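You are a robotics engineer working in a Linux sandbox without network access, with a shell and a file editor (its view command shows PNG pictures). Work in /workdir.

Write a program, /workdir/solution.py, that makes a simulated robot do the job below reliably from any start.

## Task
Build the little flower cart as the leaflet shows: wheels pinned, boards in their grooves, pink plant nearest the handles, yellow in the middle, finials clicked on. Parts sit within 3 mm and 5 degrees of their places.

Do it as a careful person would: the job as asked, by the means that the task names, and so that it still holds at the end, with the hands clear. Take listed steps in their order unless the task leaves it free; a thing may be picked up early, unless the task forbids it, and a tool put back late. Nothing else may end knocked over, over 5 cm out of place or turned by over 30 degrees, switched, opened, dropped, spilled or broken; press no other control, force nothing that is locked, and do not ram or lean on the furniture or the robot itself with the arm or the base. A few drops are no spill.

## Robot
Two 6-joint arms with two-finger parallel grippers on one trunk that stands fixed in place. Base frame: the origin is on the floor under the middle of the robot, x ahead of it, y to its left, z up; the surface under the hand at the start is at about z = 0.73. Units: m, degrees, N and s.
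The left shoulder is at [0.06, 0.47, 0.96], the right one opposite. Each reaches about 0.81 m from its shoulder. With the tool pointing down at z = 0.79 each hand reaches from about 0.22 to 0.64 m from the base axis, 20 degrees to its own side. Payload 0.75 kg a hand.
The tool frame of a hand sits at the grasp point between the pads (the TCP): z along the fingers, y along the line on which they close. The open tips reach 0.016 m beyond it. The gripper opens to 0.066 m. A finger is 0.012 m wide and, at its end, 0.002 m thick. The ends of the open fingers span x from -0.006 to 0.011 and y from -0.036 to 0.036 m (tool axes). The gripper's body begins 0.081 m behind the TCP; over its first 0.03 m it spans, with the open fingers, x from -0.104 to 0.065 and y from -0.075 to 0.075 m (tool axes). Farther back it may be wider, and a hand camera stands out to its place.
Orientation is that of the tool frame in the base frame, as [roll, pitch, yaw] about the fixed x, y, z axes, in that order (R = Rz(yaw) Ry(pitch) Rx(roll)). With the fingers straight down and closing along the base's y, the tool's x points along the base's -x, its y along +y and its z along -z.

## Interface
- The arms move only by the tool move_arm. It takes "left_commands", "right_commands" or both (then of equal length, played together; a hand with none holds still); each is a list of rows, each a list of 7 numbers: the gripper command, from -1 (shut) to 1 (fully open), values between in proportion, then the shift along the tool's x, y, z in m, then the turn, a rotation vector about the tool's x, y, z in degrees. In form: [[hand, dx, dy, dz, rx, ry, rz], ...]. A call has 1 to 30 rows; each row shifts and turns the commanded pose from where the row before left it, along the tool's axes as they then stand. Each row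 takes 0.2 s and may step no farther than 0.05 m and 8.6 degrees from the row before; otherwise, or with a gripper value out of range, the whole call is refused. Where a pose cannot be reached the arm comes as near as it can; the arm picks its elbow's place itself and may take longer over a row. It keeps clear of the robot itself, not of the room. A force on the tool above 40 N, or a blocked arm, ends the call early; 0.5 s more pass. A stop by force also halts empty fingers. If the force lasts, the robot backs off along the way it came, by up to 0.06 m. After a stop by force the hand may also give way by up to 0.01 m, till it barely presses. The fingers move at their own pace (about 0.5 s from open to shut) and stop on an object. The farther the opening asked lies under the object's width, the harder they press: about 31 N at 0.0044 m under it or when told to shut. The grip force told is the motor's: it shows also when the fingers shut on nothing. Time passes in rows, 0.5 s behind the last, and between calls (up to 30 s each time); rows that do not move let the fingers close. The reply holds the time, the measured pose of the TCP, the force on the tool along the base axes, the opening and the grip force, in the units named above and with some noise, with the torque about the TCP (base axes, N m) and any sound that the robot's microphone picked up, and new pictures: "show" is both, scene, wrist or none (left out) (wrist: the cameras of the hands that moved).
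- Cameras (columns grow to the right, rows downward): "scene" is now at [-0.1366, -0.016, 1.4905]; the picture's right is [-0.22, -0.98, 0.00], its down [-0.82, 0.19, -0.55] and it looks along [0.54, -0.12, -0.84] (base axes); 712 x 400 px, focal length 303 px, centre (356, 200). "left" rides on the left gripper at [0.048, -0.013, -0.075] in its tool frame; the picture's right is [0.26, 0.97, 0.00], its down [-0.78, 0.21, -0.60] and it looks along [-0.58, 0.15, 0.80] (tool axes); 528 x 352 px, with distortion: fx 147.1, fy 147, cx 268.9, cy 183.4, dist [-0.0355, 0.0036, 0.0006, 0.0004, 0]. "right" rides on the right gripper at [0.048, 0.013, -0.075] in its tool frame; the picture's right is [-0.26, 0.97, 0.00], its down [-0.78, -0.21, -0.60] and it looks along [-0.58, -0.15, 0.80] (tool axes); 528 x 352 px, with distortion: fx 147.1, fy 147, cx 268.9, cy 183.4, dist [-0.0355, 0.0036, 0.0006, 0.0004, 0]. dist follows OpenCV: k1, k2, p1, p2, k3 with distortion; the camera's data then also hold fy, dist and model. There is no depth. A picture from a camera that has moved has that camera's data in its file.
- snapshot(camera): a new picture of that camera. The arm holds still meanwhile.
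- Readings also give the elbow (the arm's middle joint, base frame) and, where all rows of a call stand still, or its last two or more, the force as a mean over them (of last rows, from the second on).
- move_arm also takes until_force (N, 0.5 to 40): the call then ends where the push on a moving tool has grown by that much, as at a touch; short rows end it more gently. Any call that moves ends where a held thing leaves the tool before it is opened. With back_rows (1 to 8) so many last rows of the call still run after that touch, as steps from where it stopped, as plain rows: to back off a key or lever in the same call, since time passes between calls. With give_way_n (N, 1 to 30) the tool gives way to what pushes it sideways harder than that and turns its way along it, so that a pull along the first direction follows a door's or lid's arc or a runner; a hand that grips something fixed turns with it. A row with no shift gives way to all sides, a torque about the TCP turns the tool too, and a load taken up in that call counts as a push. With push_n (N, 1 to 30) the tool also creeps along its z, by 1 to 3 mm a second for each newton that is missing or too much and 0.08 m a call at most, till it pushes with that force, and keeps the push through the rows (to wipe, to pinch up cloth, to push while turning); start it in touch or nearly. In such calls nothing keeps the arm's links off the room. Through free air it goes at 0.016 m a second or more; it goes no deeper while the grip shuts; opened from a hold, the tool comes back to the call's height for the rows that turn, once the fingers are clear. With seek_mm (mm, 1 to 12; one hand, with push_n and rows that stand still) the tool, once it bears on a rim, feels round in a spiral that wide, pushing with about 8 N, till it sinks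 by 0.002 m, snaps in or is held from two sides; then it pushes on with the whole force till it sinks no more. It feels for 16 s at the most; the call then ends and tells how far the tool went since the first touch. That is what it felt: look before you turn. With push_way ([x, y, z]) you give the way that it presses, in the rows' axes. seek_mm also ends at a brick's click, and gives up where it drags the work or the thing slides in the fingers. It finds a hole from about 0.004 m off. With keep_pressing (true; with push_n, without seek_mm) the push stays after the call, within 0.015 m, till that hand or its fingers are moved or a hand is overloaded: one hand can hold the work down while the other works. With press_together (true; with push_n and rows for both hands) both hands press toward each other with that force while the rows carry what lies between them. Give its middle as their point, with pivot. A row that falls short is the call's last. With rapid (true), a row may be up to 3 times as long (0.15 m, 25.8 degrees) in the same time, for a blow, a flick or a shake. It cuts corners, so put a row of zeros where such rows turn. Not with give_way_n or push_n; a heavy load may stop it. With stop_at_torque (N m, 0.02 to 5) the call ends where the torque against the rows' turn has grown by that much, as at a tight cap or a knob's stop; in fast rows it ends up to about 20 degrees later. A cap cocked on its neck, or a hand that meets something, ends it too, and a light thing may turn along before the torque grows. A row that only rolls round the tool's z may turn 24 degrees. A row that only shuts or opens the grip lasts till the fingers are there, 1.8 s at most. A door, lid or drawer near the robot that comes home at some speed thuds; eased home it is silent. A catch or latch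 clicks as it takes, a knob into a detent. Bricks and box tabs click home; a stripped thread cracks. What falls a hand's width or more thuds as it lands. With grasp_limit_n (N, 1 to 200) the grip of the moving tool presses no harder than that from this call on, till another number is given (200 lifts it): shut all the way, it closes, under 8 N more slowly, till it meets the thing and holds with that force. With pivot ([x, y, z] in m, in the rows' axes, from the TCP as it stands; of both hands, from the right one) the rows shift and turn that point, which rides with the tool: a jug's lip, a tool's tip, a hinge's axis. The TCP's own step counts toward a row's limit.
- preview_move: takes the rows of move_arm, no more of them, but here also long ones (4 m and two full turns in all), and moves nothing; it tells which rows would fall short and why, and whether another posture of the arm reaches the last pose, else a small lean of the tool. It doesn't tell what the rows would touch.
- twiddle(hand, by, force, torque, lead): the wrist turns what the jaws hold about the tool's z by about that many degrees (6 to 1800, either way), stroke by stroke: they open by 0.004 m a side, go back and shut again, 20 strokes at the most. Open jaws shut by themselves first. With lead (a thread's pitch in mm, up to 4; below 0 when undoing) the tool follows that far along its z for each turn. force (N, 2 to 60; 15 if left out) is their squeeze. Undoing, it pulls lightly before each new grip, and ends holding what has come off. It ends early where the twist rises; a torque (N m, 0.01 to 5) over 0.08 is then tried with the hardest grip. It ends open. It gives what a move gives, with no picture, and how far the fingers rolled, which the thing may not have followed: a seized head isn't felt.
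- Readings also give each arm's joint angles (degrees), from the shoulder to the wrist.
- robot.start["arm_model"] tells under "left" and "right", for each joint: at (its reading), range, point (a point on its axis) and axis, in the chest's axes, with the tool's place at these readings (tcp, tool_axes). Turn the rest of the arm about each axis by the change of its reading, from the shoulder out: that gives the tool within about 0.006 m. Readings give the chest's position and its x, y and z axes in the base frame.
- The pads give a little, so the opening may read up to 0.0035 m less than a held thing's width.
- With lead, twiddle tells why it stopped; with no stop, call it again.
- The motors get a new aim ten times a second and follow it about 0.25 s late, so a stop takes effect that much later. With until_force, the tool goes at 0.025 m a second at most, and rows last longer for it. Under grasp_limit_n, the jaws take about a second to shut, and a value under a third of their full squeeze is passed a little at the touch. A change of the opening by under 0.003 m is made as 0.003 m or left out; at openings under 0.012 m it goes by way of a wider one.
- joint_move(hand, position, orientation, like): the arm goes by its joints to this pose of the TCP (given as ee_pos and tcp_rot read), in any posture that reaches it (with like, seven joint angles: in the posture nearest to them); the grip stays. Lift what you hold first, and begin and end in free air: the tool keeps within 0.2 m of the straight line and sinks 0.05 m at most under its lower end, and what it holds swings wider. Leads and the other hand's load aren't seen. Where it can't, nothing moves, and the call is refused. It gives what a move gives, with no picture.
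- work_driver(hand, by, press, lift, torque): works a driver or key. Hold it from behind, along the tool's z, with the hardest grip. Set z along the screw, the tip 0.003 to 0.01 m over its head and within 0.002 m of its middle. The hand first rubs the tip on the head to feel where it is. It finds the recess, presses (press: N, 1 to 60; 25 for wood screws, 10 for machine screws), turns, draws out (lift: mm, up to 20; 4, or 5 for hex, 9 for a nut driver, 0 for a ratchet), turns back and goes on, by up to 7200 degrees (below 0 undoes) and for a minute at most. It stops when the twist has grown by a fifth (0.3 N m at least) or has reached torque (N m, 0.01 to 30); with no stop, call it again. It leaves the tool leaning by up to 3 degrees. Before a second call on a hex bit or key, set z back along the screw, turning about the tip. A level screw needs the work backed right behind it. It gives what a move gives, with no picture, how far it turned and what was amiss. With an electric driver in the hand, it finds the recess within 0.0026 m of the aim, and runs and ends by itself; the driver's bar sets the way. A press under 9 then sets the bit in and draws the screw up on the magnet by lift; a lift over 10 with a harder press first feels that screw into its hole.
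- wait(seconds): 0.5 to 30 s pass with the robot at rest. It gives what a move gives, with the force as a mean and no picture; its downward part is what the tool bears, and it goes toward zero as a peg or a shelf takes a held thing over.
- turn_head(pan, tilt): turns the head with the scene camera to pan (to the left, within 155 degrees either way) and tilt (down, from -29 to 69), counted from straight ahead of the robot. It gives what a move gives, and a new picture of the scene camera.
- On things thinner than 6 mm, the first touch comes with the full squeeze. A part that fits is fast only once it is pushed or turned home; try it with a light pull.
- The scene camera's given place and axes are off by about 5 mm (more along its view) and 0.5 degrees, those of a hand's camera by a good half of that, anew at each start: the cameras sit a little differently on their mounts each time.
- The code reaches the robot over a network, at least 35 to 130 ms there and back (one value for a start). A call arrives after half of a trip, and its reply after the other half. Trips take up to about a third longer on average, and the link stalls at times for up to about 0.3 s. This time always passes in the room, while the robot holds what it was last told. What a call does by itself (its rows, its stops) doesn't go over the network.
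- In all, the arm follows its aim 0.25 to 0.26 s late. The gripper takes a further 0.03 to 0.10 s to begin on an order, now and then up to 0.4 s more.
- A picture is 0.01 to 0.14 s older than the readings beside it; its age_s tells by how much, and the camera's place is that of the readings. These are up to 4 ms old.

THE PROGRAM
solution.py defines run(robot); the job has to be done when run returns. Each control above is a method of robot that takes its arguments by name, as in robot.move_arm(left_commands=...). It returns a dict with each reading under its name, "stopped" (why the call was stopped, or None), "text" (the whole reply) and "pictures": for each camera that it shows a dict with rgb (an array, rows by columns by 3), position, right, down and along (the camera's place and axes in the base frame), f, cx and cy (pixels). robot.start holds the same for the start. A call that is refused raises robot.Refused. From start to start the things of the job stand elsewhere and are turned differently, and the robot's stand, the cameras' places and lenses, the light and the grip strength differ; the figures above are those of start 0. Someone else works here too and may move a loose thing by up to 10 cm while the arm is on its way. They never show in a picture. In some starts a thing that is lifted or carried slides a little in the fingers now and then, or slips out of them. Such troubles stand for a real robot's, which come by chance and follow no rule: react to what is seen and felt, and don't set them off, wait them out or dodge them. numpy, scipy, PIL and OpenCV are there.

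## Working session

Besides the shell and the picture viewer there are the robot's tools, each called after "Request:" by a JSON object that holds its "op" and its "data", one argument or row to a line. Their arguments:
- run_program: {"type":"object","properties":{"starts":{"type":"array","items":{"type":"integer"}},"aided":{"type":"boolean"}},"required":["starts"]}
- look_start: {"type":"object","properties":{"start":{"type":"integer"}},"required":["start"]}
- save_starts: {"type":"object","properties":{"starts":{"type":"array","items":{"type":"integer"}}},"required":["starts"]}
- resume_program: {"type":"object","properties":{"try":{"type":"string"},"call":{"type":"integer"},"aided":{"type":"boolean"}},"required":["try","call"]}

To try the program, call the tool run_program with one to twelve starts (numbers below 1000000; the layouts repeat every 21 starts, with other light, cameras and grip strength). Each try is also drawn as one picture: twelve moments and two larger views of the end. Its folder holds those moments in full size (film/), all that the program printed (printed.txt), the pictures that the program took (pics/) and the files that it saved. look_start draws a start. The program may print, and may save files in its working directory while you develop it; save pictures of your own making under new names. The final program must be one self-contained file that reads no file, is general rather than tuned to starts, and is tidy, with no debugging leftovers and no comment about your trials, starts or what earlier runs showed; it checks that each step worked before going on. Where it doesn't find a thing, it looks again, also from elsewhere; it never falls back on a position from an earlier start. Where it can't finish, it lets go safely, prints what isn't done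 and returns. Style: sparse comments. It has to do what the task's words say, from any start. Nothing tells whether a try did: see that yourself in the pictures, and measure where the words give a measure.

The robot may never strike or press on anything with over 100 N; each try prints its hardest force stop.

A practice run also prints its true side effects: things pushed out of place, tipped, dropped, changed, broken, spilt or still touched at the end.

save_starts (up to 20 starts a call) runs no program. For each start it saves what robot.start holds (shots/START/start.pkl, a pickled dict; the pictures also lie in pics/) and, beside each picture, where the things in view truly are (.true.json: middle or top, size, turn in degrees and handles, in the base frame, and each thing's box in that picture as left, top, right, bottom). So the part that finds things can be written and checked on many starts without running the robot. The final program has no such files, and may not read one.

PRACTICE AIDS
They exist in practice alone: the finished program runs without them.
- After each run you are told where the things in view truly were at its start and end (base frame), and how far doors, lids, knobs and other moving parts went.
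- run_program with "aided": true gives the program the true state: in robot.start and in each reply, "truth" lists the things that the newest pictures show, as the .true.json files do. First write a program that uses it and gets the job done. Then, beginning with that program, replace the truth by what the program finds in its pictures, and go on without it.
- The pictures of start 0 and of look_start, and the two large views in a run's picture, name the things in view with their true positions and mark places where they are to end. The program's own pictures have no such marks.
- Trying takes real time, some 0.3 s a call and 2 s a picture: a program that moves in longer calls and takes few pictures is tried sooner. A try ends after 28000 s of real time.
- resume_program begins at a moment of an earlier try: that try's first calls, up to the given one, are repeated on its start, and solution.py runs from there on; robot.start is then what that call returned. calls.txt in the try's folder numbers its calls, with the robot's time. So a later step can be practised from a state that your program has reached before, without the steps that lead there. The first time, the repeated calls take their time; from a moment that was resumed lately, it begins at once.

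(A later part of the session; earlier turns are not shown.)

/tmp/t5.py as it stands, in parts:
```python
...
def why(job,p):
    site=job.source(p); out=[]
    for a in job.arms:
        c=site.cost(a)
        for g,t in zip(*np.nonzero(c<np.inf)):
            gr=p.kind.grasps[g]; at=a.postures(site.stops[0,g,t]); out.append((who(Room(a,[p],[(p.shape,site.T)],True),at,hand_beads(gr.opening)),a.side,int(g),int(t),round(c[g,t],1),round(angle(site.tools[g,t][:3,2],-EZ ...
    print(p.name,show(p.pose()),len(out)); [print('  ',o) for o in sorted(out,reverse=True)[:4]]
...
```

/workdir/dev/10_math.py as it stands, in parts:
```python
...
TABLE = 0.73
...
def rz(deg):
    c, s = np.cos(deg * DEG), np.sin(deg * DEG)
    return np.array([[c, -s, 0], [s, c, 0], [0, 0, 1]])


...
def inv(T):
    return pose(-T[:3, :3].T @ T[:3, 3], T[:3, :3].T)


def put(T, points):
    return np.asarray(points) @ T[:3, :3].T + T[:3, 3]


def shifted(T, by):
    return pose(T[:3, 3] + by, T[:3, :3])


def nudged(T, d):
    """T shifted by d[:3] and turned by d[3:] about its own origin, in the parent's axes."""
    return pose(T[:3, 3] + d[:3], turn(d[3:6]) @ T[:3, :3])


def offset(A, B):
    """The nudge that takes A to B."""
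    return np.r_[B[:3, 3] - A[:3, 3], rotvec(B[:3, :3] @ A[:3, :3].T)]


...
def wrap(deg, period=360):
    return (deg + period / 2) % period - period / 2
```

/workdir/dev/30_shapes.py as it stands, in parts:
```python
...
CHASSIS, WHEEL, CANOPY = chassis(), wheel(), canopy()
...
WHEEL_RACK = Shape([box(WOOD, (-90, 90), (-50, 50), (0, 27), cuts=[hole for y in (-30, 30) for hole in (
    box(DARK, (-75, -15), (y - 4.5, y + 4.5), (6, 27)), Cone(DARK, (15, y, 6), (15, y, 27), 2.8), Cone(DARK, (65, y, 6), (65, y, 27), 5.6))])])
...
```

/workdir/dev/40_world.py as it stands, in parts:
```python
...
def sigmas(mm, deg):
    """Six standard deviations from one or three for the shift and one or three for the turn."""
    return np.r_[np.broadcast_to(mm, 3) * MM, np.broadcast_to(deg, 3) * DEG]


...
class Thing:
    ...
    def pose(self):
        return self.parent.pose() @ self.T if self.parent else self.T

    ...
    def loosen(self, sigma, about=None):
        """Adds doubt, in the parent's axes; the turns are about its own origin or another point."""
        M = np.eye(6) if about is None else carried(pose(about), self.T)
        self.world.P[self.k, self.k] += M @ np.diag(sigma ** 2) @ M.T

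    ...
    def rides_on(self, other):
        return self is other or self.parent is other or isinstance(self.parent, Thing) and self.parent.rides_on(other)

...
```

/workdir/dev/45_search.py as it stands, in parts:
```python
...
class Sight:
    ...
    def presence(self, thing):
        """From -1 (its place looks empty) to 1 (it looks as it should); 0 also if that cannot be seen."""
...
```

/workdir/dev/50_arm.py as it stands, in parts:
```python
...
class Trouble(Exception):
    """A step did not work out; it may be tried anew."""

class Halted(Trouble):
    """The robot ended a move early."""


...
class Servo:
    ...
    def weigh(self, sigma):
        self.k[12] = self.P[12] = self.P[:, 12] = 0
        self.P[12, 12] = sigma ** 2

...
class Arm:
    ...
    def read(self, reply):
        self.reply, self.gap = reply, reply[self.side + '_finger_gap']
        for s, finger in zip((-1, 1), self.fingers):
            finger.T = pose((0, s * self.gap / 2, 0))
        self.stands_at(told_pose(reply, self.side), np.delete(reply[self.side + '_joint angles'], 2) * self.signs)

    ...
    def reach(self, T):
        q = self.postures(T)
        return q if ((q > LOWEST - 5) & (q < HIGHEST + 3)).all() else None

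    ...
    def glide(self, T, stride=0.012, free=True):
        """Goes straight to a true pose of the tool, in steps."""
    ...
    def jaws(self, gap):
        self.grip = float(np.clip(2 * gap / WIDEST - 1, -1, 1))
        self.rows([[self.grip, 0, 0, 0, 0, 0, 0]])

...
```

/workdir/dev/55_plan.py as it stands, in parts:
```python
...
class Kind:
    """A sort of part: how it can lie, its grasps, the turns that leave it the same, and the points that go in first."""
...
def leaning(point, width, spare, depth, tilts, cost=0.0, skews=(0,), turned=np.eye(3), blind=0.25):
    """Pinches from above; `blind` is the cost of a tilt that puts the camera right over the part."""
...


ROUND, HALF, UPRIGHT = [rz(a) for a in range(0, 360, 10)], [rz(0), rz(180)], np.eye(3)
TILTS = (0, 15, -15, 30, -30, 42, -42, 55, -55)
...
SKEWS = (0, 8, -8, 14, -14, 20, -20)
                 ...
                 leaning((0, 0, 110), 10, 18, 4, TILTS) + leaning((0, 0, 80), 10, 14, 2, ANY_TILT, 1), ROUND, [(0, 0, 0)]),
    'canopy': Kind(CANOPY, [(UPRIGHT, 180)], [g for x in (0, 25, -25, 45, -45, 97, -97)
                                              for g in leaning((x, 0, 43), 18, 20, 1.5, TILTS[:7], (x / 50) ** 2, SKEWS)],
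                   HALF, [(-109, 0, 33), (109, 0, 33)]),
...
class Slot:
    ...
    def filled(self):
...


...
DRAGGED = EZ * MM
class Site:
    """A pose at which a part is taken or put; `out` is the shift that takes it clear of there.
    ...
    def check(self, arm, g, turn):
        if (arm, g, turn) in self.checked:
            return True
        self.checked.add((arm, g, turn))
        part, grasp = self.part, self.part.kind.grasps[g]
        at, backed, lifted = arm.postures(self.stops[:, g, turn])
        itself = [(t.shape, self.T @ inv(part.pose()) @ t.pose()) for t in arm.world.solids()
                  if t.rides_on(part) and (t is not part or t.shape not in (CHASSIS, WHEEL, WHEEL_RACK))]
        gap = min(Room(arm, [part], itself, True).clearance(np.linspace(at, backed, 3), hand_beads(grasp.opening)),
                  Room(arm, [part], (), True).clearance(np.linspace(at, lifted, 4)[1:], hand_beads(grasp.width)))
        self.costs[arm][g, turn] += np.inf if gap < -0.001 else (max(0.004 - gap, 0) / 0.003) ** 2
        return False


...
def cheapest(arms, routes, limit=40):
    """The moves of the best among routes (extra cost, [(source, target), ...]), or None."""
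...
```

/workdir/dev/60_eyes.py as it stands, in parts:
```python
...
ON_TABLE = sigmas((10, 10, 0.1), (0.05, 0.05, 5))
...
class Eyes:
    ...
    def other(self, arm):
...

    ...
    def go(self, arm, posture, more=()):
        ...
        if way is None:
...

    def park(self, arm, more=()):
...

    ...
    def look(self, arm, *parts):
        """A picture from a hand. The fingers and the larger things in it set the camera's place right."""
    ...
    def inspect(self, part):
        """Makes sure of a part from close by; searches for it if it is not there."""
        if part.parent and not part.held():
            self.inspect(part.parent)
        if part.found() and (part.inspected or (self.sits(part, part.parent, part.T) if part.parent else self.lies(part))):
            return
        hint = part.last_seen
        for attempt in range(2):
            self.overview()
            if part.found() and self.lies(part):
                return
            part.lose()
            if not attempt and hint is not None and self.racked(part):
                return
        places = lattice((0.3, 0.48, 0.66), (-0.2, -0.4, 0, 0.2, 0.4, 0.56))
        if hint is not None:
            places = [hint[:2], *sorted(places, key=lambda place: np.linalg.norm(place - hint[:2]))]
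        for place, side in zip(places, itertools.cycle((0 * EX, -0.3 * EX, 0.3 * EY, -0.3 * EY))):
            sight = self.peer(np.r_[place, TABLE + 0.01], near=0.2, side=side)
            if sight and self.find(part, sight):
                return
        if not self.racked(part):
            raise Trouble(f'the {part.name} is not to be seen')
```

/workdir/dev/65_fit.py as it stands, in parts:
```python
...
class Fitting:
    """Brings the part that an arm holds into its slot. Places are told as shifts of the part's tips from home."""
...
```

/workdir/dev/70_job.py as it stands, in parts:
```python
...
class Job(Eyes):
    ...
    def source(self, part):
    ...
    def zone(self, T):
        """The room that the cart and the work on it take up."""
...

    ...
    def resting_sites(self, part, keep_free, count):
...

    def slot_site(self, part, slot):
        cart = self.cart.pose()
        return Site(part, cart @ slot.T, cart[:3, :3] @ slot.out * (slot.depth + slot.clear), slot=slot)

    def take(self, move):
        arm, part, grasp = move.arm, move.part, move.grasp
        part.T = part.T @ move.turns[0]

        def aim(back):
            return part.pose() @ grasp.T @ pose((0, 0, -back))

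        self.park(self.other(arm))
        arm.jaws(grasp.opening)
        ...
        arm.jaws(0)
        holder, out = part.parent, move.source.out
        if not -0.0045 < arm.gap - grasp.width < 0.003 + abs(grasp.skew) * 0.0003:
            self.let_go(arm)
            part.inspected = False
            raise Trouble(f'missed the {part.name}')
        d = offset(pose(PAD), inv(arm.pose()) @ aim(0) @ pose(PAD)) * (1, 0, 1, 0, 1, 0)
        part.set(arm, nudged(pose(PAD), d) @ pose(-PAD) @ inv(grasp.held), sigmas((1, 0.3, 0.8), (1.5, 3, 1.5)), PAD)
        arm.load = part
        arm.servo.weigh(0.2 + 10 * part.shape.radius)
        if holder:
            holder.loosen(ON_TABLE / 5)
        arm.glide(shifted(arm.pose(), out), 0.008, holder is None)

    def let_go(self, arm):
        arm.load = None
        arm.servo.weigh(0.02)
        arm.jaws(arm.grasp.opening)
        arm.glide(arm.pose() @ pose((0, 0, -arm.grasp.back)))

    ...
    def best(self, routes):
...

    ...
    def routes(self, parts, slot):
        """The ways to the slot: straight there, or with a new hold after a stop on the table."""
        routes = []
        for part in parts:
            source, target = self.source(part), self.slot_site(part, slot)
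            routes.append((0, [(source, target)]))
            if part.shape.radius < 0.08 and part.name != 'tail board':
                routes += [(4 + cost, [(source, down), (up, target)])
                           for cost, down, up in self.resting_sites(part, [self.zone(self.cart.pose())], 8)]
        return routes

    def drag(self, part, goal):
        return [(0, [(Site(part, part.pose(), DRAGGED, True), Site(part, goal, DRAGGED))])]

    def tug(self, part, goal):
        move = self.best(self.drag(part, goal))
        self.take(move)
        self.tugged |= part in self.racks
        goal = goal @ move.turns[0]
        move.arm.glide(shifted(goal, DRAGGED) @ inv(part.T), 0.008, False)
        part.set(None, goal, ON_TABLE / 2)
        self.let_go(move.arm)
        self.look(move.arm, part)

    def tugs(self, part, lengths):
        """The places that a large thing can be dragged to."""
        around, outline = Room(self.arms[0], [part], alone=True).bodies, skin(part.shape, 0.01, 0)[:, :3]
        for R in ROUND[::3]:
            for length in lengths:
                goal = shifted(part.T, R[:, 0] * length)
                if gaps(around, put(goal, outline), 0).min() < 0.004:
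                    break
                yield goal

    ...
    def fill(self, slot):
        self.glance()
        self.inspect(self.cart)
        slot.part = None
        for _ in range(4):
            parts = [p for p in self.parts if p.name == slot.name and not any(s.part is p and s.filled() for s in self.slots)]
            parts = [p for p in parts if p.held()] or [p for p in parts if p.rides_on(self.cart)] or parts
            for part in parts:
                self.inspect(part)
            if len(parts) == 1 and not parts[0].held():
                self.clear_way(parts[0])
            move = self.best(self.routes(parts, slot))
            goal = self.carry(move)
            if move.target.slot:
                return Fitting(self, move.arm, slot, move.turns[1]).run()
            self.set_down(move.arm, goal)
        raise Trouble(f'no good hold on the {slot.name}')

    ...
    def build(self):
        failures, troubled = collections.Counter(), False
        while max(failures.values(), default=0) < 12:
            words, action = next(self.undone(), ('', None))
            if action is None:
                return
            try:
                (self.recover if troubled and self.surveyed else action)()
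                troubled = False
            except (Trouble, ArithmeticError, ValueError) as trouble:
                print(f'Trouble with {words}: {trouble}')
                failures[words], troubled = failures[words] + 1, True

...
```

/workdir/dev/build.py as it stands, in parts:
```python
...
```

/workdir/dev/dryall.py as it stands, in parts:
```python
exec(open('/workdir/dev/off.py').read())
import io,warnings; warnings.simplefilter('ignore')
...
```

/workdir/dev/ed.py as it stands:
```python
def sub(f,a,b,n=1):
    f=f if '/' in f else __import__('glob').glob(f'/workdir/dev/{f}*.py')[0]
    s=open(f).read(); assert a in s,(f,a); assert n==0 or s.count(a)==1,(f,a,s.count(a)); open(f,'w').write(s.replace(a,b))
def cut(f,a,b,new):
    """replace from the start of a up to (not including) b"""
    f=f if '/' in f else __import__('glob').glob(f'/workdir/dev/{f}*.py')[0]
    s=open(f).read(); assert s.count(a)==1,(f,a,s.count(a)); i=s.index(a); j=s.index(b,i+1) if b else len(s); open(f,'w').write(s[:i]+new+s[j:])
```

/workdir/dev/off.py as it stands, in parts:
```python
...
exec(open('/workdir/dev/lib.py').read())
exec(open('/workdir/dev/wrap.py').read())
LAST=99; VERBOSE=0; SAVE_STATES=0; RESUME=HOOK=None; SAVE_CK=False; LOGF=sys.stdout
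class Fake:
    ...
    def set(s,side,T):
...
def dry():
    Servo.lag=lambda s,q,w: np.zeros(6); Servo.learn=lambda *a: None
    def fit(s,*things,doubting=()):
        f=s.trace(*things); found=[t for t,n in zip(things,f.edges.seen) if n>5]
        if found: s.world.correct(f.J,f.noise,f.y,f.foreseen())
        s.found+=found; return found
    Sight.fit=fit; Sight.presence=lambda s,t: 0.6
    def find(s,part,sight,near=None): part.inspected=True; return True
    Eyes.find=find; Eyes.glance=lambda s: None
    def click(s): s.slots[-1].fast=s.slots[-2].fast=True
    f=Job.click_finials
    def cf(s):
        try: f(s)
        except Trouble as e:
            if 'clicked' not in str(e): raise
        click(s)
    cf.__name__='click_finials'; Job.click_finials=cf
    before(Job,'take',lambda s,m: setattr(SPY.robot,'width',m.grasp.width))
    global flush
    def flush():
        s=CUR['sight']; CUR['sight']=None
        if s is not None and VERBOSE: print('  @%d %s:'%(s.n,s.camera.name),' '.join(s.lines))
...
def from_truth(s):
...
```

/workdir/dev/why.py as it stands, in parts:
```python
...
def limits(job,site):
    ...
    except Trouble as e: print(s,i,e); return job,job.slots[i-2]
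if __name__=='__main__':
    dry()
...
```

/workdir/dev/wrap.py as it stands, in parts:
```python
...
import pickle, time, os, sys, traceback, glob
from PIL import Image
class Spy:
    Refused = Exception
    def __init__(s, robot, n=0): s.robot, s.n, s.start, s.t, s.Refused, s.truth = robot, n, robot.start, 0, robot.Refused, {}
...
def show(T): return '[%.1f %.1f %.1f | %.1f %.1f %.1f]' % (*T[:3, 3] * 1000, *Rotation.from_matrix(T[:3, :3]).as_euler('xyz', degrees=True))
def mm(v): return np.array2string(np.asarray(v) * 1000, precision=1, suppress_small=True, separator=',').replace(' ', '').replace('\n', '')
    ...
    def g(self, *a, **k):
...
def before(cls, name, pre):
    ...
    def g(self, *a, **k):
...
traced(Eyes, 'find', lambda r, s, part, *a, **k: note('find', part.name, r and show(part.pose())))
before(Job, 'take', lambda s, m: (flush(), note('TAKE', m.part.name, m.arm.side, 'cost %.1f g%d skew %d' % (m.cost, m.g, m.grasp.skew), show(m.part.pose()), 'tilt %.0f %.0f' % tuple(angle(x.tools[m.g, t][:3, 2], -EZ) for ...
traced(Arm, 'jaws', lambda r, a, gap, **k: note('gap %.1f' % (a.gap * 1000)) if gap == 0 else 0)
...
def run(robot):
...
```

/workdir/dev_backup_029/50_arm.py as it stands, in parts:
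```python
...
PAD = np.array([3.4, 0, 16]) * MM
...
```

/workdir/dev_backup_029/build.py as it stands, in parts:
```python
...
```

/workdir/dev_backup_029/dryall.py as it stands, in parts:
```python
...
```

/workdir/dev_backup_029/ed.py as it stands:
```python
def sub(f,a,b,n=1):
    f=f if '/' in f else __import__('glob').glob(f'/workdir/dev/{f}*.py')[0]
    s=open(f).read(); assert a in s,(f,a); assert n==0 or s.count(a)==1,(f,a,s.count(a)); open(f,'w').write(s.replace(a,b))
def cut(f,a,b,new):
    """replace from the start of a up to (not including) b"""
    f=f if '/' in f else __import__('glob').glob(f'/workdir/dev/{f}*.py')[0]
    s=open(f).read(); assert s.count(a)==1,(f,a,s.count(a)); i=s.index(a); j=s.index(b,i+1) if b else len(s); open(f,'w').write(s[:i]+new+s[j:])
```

```bash
cd /workdir && cat > /tmp/e3.py <<'E'
import sys; sys.path.insert(0,'/workdir/dev')
from ed import *
sub('70','''    def slot_site(self, part, slot):
        cart = self.cart.pose()
        return Site(part, cart @ slot.T, cart[:3, :3] @ slot.out * (slot.depth + slot.clear), slot=slot)''','''    def slot_site(self, part, slot):
        cart = self.cart.pose()
        return Site(part, cart @ slot.T, cart[:3, :3] @ slot.out * (slot.depth + slot.clear), slot=slot)''')
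sub('70','''        """The ways to the slot: straight there, or with a new hold after a stop on the table."""
        routes = []
''','''        """The ways to the slot: straight there, or with a new hold after a stop on the table or in the other pin hole."""
        routes, holes = [], [s for s in self.slots if s is not slot and s.name == slot.name == 'linch pin' and not s.filled()]
''')
sub('70','''            if part.shape.radius < 0.08 and part.name != 'tail board':
                routes += [(4 + cost, [(source, down), (up, target)])
                           for cost, down, up in self.resting_sites(part, [self.zone(self.cart.pose())], 8)]
''','''            if part.shape.radius < 0.08 and part.name != 'tail board':
                stops = self.resting_sites(part, [self.zone(self.cart.pose())], 8)
                routes += [(4 + cost, [(source, down), (up, target)]) for cost, down, up in stops]
                for hole in (self.slot_site(part, s) for s in holes):
                    routes.append((8, [(source, hole), (hole, target)]))
                    routes += [(12 + cost, [(source, down), (up, hole), (hole, target)]) for cost, down, up in stops]
''')
sub('70','''            parts = [p for p in self.parts if p.name == slot.name and not any(s.part is p and s.filled() for s in self.slots)]
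''','''            fixed = [s.part for s in self.slots if s.filled() and (s is not self.slots[3] or slot is not self.slots[2])]
            parts = [p for p in self.parts if p.name == slot.name and p not in fixed]
''')
sub('70','return Fitting(self, move.arm, slot, move.turns[1]).run()','return Fitting(self, move.arm, move.target.slot, move.turns[1]).run()')
sub('70','''        arm.load = part
''','''        arm.load = part
        for slot in self.slots:
            slot.part = None if slot.part is part else slot.part
''')
E
python /tmp/e3.py; cat > /tmp/t8.py <<'E'
exec(open('/workdir/dev/why.py').read().split("if __name__")[0])
for s in (8,10):
    job=from_truth(s); p=job.canopy; job.cart.T=pose((0.35,0,TABLE),rz(-90))
    site=Site(p,p.pose(),DRAGGED,True); limits(job,site)
    m=cheapest(job.arms,[(0,[(site,site)])]); print(m and (m[0].cost,m[0].g,m[0].grasp.skew,put(m[0].grasp.held,PAD)))
    print([mm(g[:2,3]-p.T[:2,3]) for g in job.tugs(p,(0.02,0.04,0.06,0.08))], show(job.racks[1].T))
E
export OMP_NUM_THREADS=1; (python /tmp/t8.py > /tmp/a.txt 2>&1; python dev/dryall.py 3 >> /tmp/a.txt 2>&1) & python dev/dryall.py 5 9 > /tmp/b.txt 2>&1; wait; cat /tmp/a.txt /tmp/b.txt
```

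```text
   L -0.8 left 271 1 [-10.0, 66.0, 40.0, -31.0, 51.0, -90.0] [0.34, -0.47, -0.81]
   L -0.8 left 328 0 [-10.0, 66.0, 40.0, -31.0, 52.0, 89.0] [0.34, -0.47, -0.81]
   L 0.1 left 342 0 [-7.0, 67.0, 43.0, -48.0, 52.0, 100.0] [0.34, -0.63, -0.7]
(np.float64(12.669081193325306), np.int64(328), -20, array([-0.09625   ,  0.        ,  0.04170096]))
['[-10.,17.3]', '[-20.,34.6]', '[-30.,52.]', '[-17.3,10.]', '[-20.,0.]', '[-17.3,-10.]', '[-34.6,-20.]', '[-52.,-30.]', '[-69.3,-40.]', '[-10.,-17.3]', '[-20.,-34.6]', '[-30.,-52.]', '[-40.,-69.3]'] [560.0 378.0 730.0 | 0.0 0.0 -94.0]
   L 1.6 left 271 1 [-8.0, 68.0, 36.0, -31.0, 54.0, -90.0] [0.34, -0.47, -0.81]
   L 1.6 left 328 0 [-9.0, 68.0, 35.0, -30.0, 54.0, 89.0] [0.34, -0.47, -0.81]
   L 2.5 left 342 0 [-5.0, 69.0, 38.0, -47.0, 54.0, 99.0] [0.34, -0.63, -0.7]
None
['[-17.3,10.]', '[-34.6,20.]', '[-20.,0.]', '[-40.,0.]', '[-17.3,-10.]', '[-34.6,-20.]'] [543.0 301.0 730.0 | 0.0 0.0 -87.0]
3  calls 1310 cpu [2, 1, 2, 72, 3, 18, 3, 3, 4, 2, 3, 4, 3, 3, 4, 3, 3, 2, 3] 
    cha:l0.1(0/0) cha:r0.3(15/15) whe:r2.7(28/10) whe:r7.0(47/44) whe:r0.0(0/0) lin:r5.2(34/56)w154 lin:r0.7(0/0)w225 lin:r7.8(34/56)w154 tai:l0.6(0/0)w205 sid:l0.1(0/0)w205 sid:l0.2(0/0)w195 pin:r0.2(15/15) yel:r0.0(0/0)w191 pur:r0.0(0/0)w245 pol:r0.8(30/30)w163 pol:r0.9(30/30)w133 can:l0.5(15/15)w190 fin:l1.8(33/48)w142 fin:r3.6(27/56)w177
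5  calls 1442 cpu [4, 1, 3, 47, 3, 3, 3, 3, 3, 3, 4, 3, 2, 3, 4, 2, 7, 1, 3] 
    pin:l0.0(0/0) pur:r1.2(30/30) lin:r0.4(2/2) cha:l0.1(0/0) whe:r1.4(17/10) whe:r5.6(36/35) whe:r0.0(0/0) lin:r5.7(56/56)w154 lin:r0.7(0/0)w225 lin:r5.8(42/48)w154 tai:l0.7(0/0)w205 sid:l0.2(0/0)w205 sid:l0.2(0/0)w191 pin:l0.0(0/0)w172 yel:r0.0(0/0)w191 pur:r0.0(0/0)w245 pol:r0.8(30/30)w163 pol:r0.4(15/15)w189 can:l1.4(17/15)w179 fin:l2.2(17/64)w156 fin:l3.2(41/41) fin:l1.9(25/56)w134
9  calls 1404 cpu [3, 1, 1, 66, 3, 6, 3, 3, 4, 3, 4, 3, 2, 3, 4, 3, 5, 1, 3] 
    yel:r0.0(0/0) lin:r0.4(2/2) cha:l0.4(0/0) whe:r0.2(0/10) whe:r0.5(13/0) lin:r0.6(2/2) lin:r4.5(34/56)w154 lin:r0.7(0/0)w225 whe:r0.6(0/0) lin:r5.8(26/64)w125 tai:l0.7(0/0)w205 sid:l0.2(0/0)w205 sid:l0.3(0/0)w191 pin:r0.5(15/15)w152 yel:r0.0(0/0)w191 pur:r0.0(0/0)w!! pol:r0.9(30/30)w163 pol:r0.0(0/0)w188 can:l3.1(20/15)w179 fin:l1.7(41/40)w168 fin:l0.6(10/1) fin:l1.7(33/48)w146
```

```bash
cd /workdir && cat > /tmp/e4.py <<'E'
import sys; sys.path.insert(0,'/workdir/dev')
from ed import *
sub('55','''    'canopy': Kind(CANOPY, [(UPRIGHT, 180)], [g for x in (0, 25, -25, 45, -45, 97, -97)
                                              for g in leaning((x, 0, 43), 18, 20, 1.5, TILTS[:7], (x / 50) ** 2, SKEWS)],''','''    'canopy': Kind(CANOPY, [(UPRIGHT, 180)], [g for x in (0, 25, -25, 45, -45) for g in leaning((x, 0, 43), 18, 20, 1.5, TILTS[:7], (x / 50) ** 2, SKEWS)]
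                   + [g for x in (65, -65, 95, -95) for g in leaning((x, 0, 43), 18, 16, 1, TILTS[:5], 0, (20, -20, 26, -26))],''')
sub('55','t.shape not in (CHASSIS, WHEEL, WHEEL_RACK))]','t.shape not in (CHASSIS, WHEEL) and self.out is not DRAGGED)]')
cut('70','    def drag(self, part, goal):','    def tugs(self','''    def drag(self, part, goal):
        return [(0, [(Site(part, part.pose(), DRAGGED, True), Site(part, goal, DRAGGED, True))])]

    def tug(self, part, goal):
        by, move = offset(part.pose(), goal)[:3], self.best(self.drag(part, goal))
        self.grip(move)
        self.tugged |= part in self.racks
        move.arm.glide(shifted(move.arm.pose(), by + DRAGGED), 0.008, False)
        part.set(None, shifted(part.T, by), ON_TABLE / 2)
        self.let_go(move.arm)
        self.look(move.arm, part)

''')
cut('70','    def take(self, move):','    def let_go(self','''    def grip(self, move):
        """Closes the fingers on a part; returns the pose of the tool that was aimed at."""
        arm, part, grasp = move.arm, move.part, move.grasp
        part.T = part.T @ move.turns[0]

        def aim(back):
            return part.pose() @ grasp.T @ pose((0, 0, -back))

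        self.park(self.other(arm))
        arm.jaws(grasp.opening)
        self.go(arm, arm.reach(aim(grasp.back)))
        for back in (grasp.back - 0.02, 0):
            (part.parent or part).loosen(ON_TABLE / 8)
            sight = self.look(arm, part)
            if not any(t.rides_on(part.parent or part) for t in sight.found) or sight.presence(part) < -0.1:
                part.inspected = (part.parent or part).inspected = False
                raise Trouble(f'the {part.name} is not where it was')
            arm.glide(aim(back))
        arm.grasp = grasp
        arm.jaws(0)
        if not -0.0045 < arm.gap - grasp.width < 0.003 + abs(grasp.skew) * 0.0003:
            self.let_go(arm)
            part.inspected = False
            raise Trouble(f'missed the {part.name}')
        return aim(0)

    def take(self, move):
        arm, part, holder, aim = move.arm, move.part, move.part.parent, self.grip(move)
        d = offset(pose(PAD), inv(arm.pose()) @ aim @ pose(PAD)) * (1, 0, 1, 0, 1, 0)
        part.set(arm, nudged(pose(PAD), d) @ pose(-PAD) @ inv(move.grasp.held), sigmas((1, 0.3, 0.8), (1.5, 3, 1.5)), PAD)
        arm.load = part
        arm.servo.weigh(0.2 + 10 * part.shape.radius)
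        for slot in self.slots:
            slot.part = None if slot.part is part else slot.part
        if holder:
            holder.loosen(ON_TABLE / 5)
        arm.glide(shifted(arm.pose(), move.source.out), 0.008, holder is None)

''')
sub('/workdir/dev/wrap.py',"before(Job, 'take',","before(Job, 'grip',")
sub('/workdir/dev/off.py',"before(Job,'take',","before(Job,'grip',")
E
python /tmp/e4.py; export OMP_NUM_THREADS=1; (python dev/dryall.py 8 9 > /tmp/a.txt 2>&1) & python dev/dryall.py 10 > /tmp/b.txt 2>&1; wait; cat /tmp/a.txt /tmp/b.txt
```

```text
8  calls 1242 cpu [2, 1, 2, 3, 3, 3, 3, 4, 3, 4, 3, 3, 3, 6, 4, 3, 2, 3] 
    cha:l0.2(0/0) cha:r0.3(15/15) whe:r0.6(13/10) whe:r2.4(22/0) lin:r0.5(16/16)w225 lin:r3.4(40/40)w154 tai:l0.7(0/0)w205 sid:l0.2(0/0)w205 sid:l0.3(0/0)w195 pin:r0.2(15/15)w152 yel:r0.0(0/0)w191 pur:r0.0(0/0)w!! pol:r0.8(30/30)w163 pol:r0.2(0/0)w188 can:l4.2(36/36) can:l2.4(31/30)w176 fin:l1.7(41/40)w168 fin:l1.6(33/48)w146
9  calls 1403 cpu [3, 1, 2, 70, 3, 7, 3, 3, 4, 3, 4, 3, 3, 3, 5, 4, 6, 2, 3] 
    yel:r0.0(0/0) lin:r0.4(2/2) cha:l0.4(0/0) whe:r0.2(0/10) whe:r0.5(13/0) lin:r0.6(2/2) lin:r4.5(34/56)w154 lin:r0.7(0/0)w225 whe:r0.6(0/0) lin:r5.8(26/64)w125 tai:l0.7(0/0)w205 sid:l0.2(0/0)w205 sid:l0.3(0/0)w191 pin:r0.5(15/15)w152 yel:r0.0(0/0)w191 pur:r0.0(0/0)w!! pol:r0.9(30/30)w163 pol:r0.0(0/0)w188 can:l3.1(20/15)w179 fin:l1.7(41/40)w168 fin:l0.6(10/1) fin:l1.7(33/48)w146
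10  calls 1305 cpu [3, 1, 1, 3, 4, 3, 3, 4, 3, 4, 3, 2, 3, 5, 4, 5, 1, 3] 
    pin:r0.0(0/0) fin:l0.1(1/1) cha:l1.1(30/30) whe:r0.2(10/10) whe:r0.9(13/0) lin:r0.5(16/16)w225 lin:r3.5(40/40)w154 tai:l0.7(0/0)w205 sid:l0.2(0/0)w205 sid:l0.2(0/0)w195 pin:r0.5(15/15)w152 yel:r0.0(0/0)w191 pur:r0.0(0/0)w!! pol:r0.8(30/30)w163 pol:r0.0(0/0)w188 can:l4.8(30/30) can:l3.7(33/30)w176 fin:l1.8(41/40)w168 fin:l0.1(1/1) fin:l1.7(41/40)w146
```

```bash
cd /workdir && cat > /tmp/e5.py <<'E'
import sys; sys.path.insert(0,'/workdir/dev')
from ed import *
sub('50','''class Halted(Trouble):''','''class Missing(Trouble):
    """A search of the whole table has not turned up a part."""


class Halted(Trouble):''')
sub('60',"raise Trouble(f'the {part.name} is not to be seen')","raise Missing(f'the {part.name} is not to be seen')")
sub('70',"failures[words], troubled = failures[words] + 1, True","failures[words], troubled = failures[words] + (4 if isinstance(trouble, Missing) else 1), True")
sub('/workdir/dev/wrap.py',"from PIL import Image\n","from PIL import Image\nimport warnings; warnings.simplefilter('ignore')\n")
E
python /tmp/e5.py; python dev/build.py
```

```text
(no output)
```

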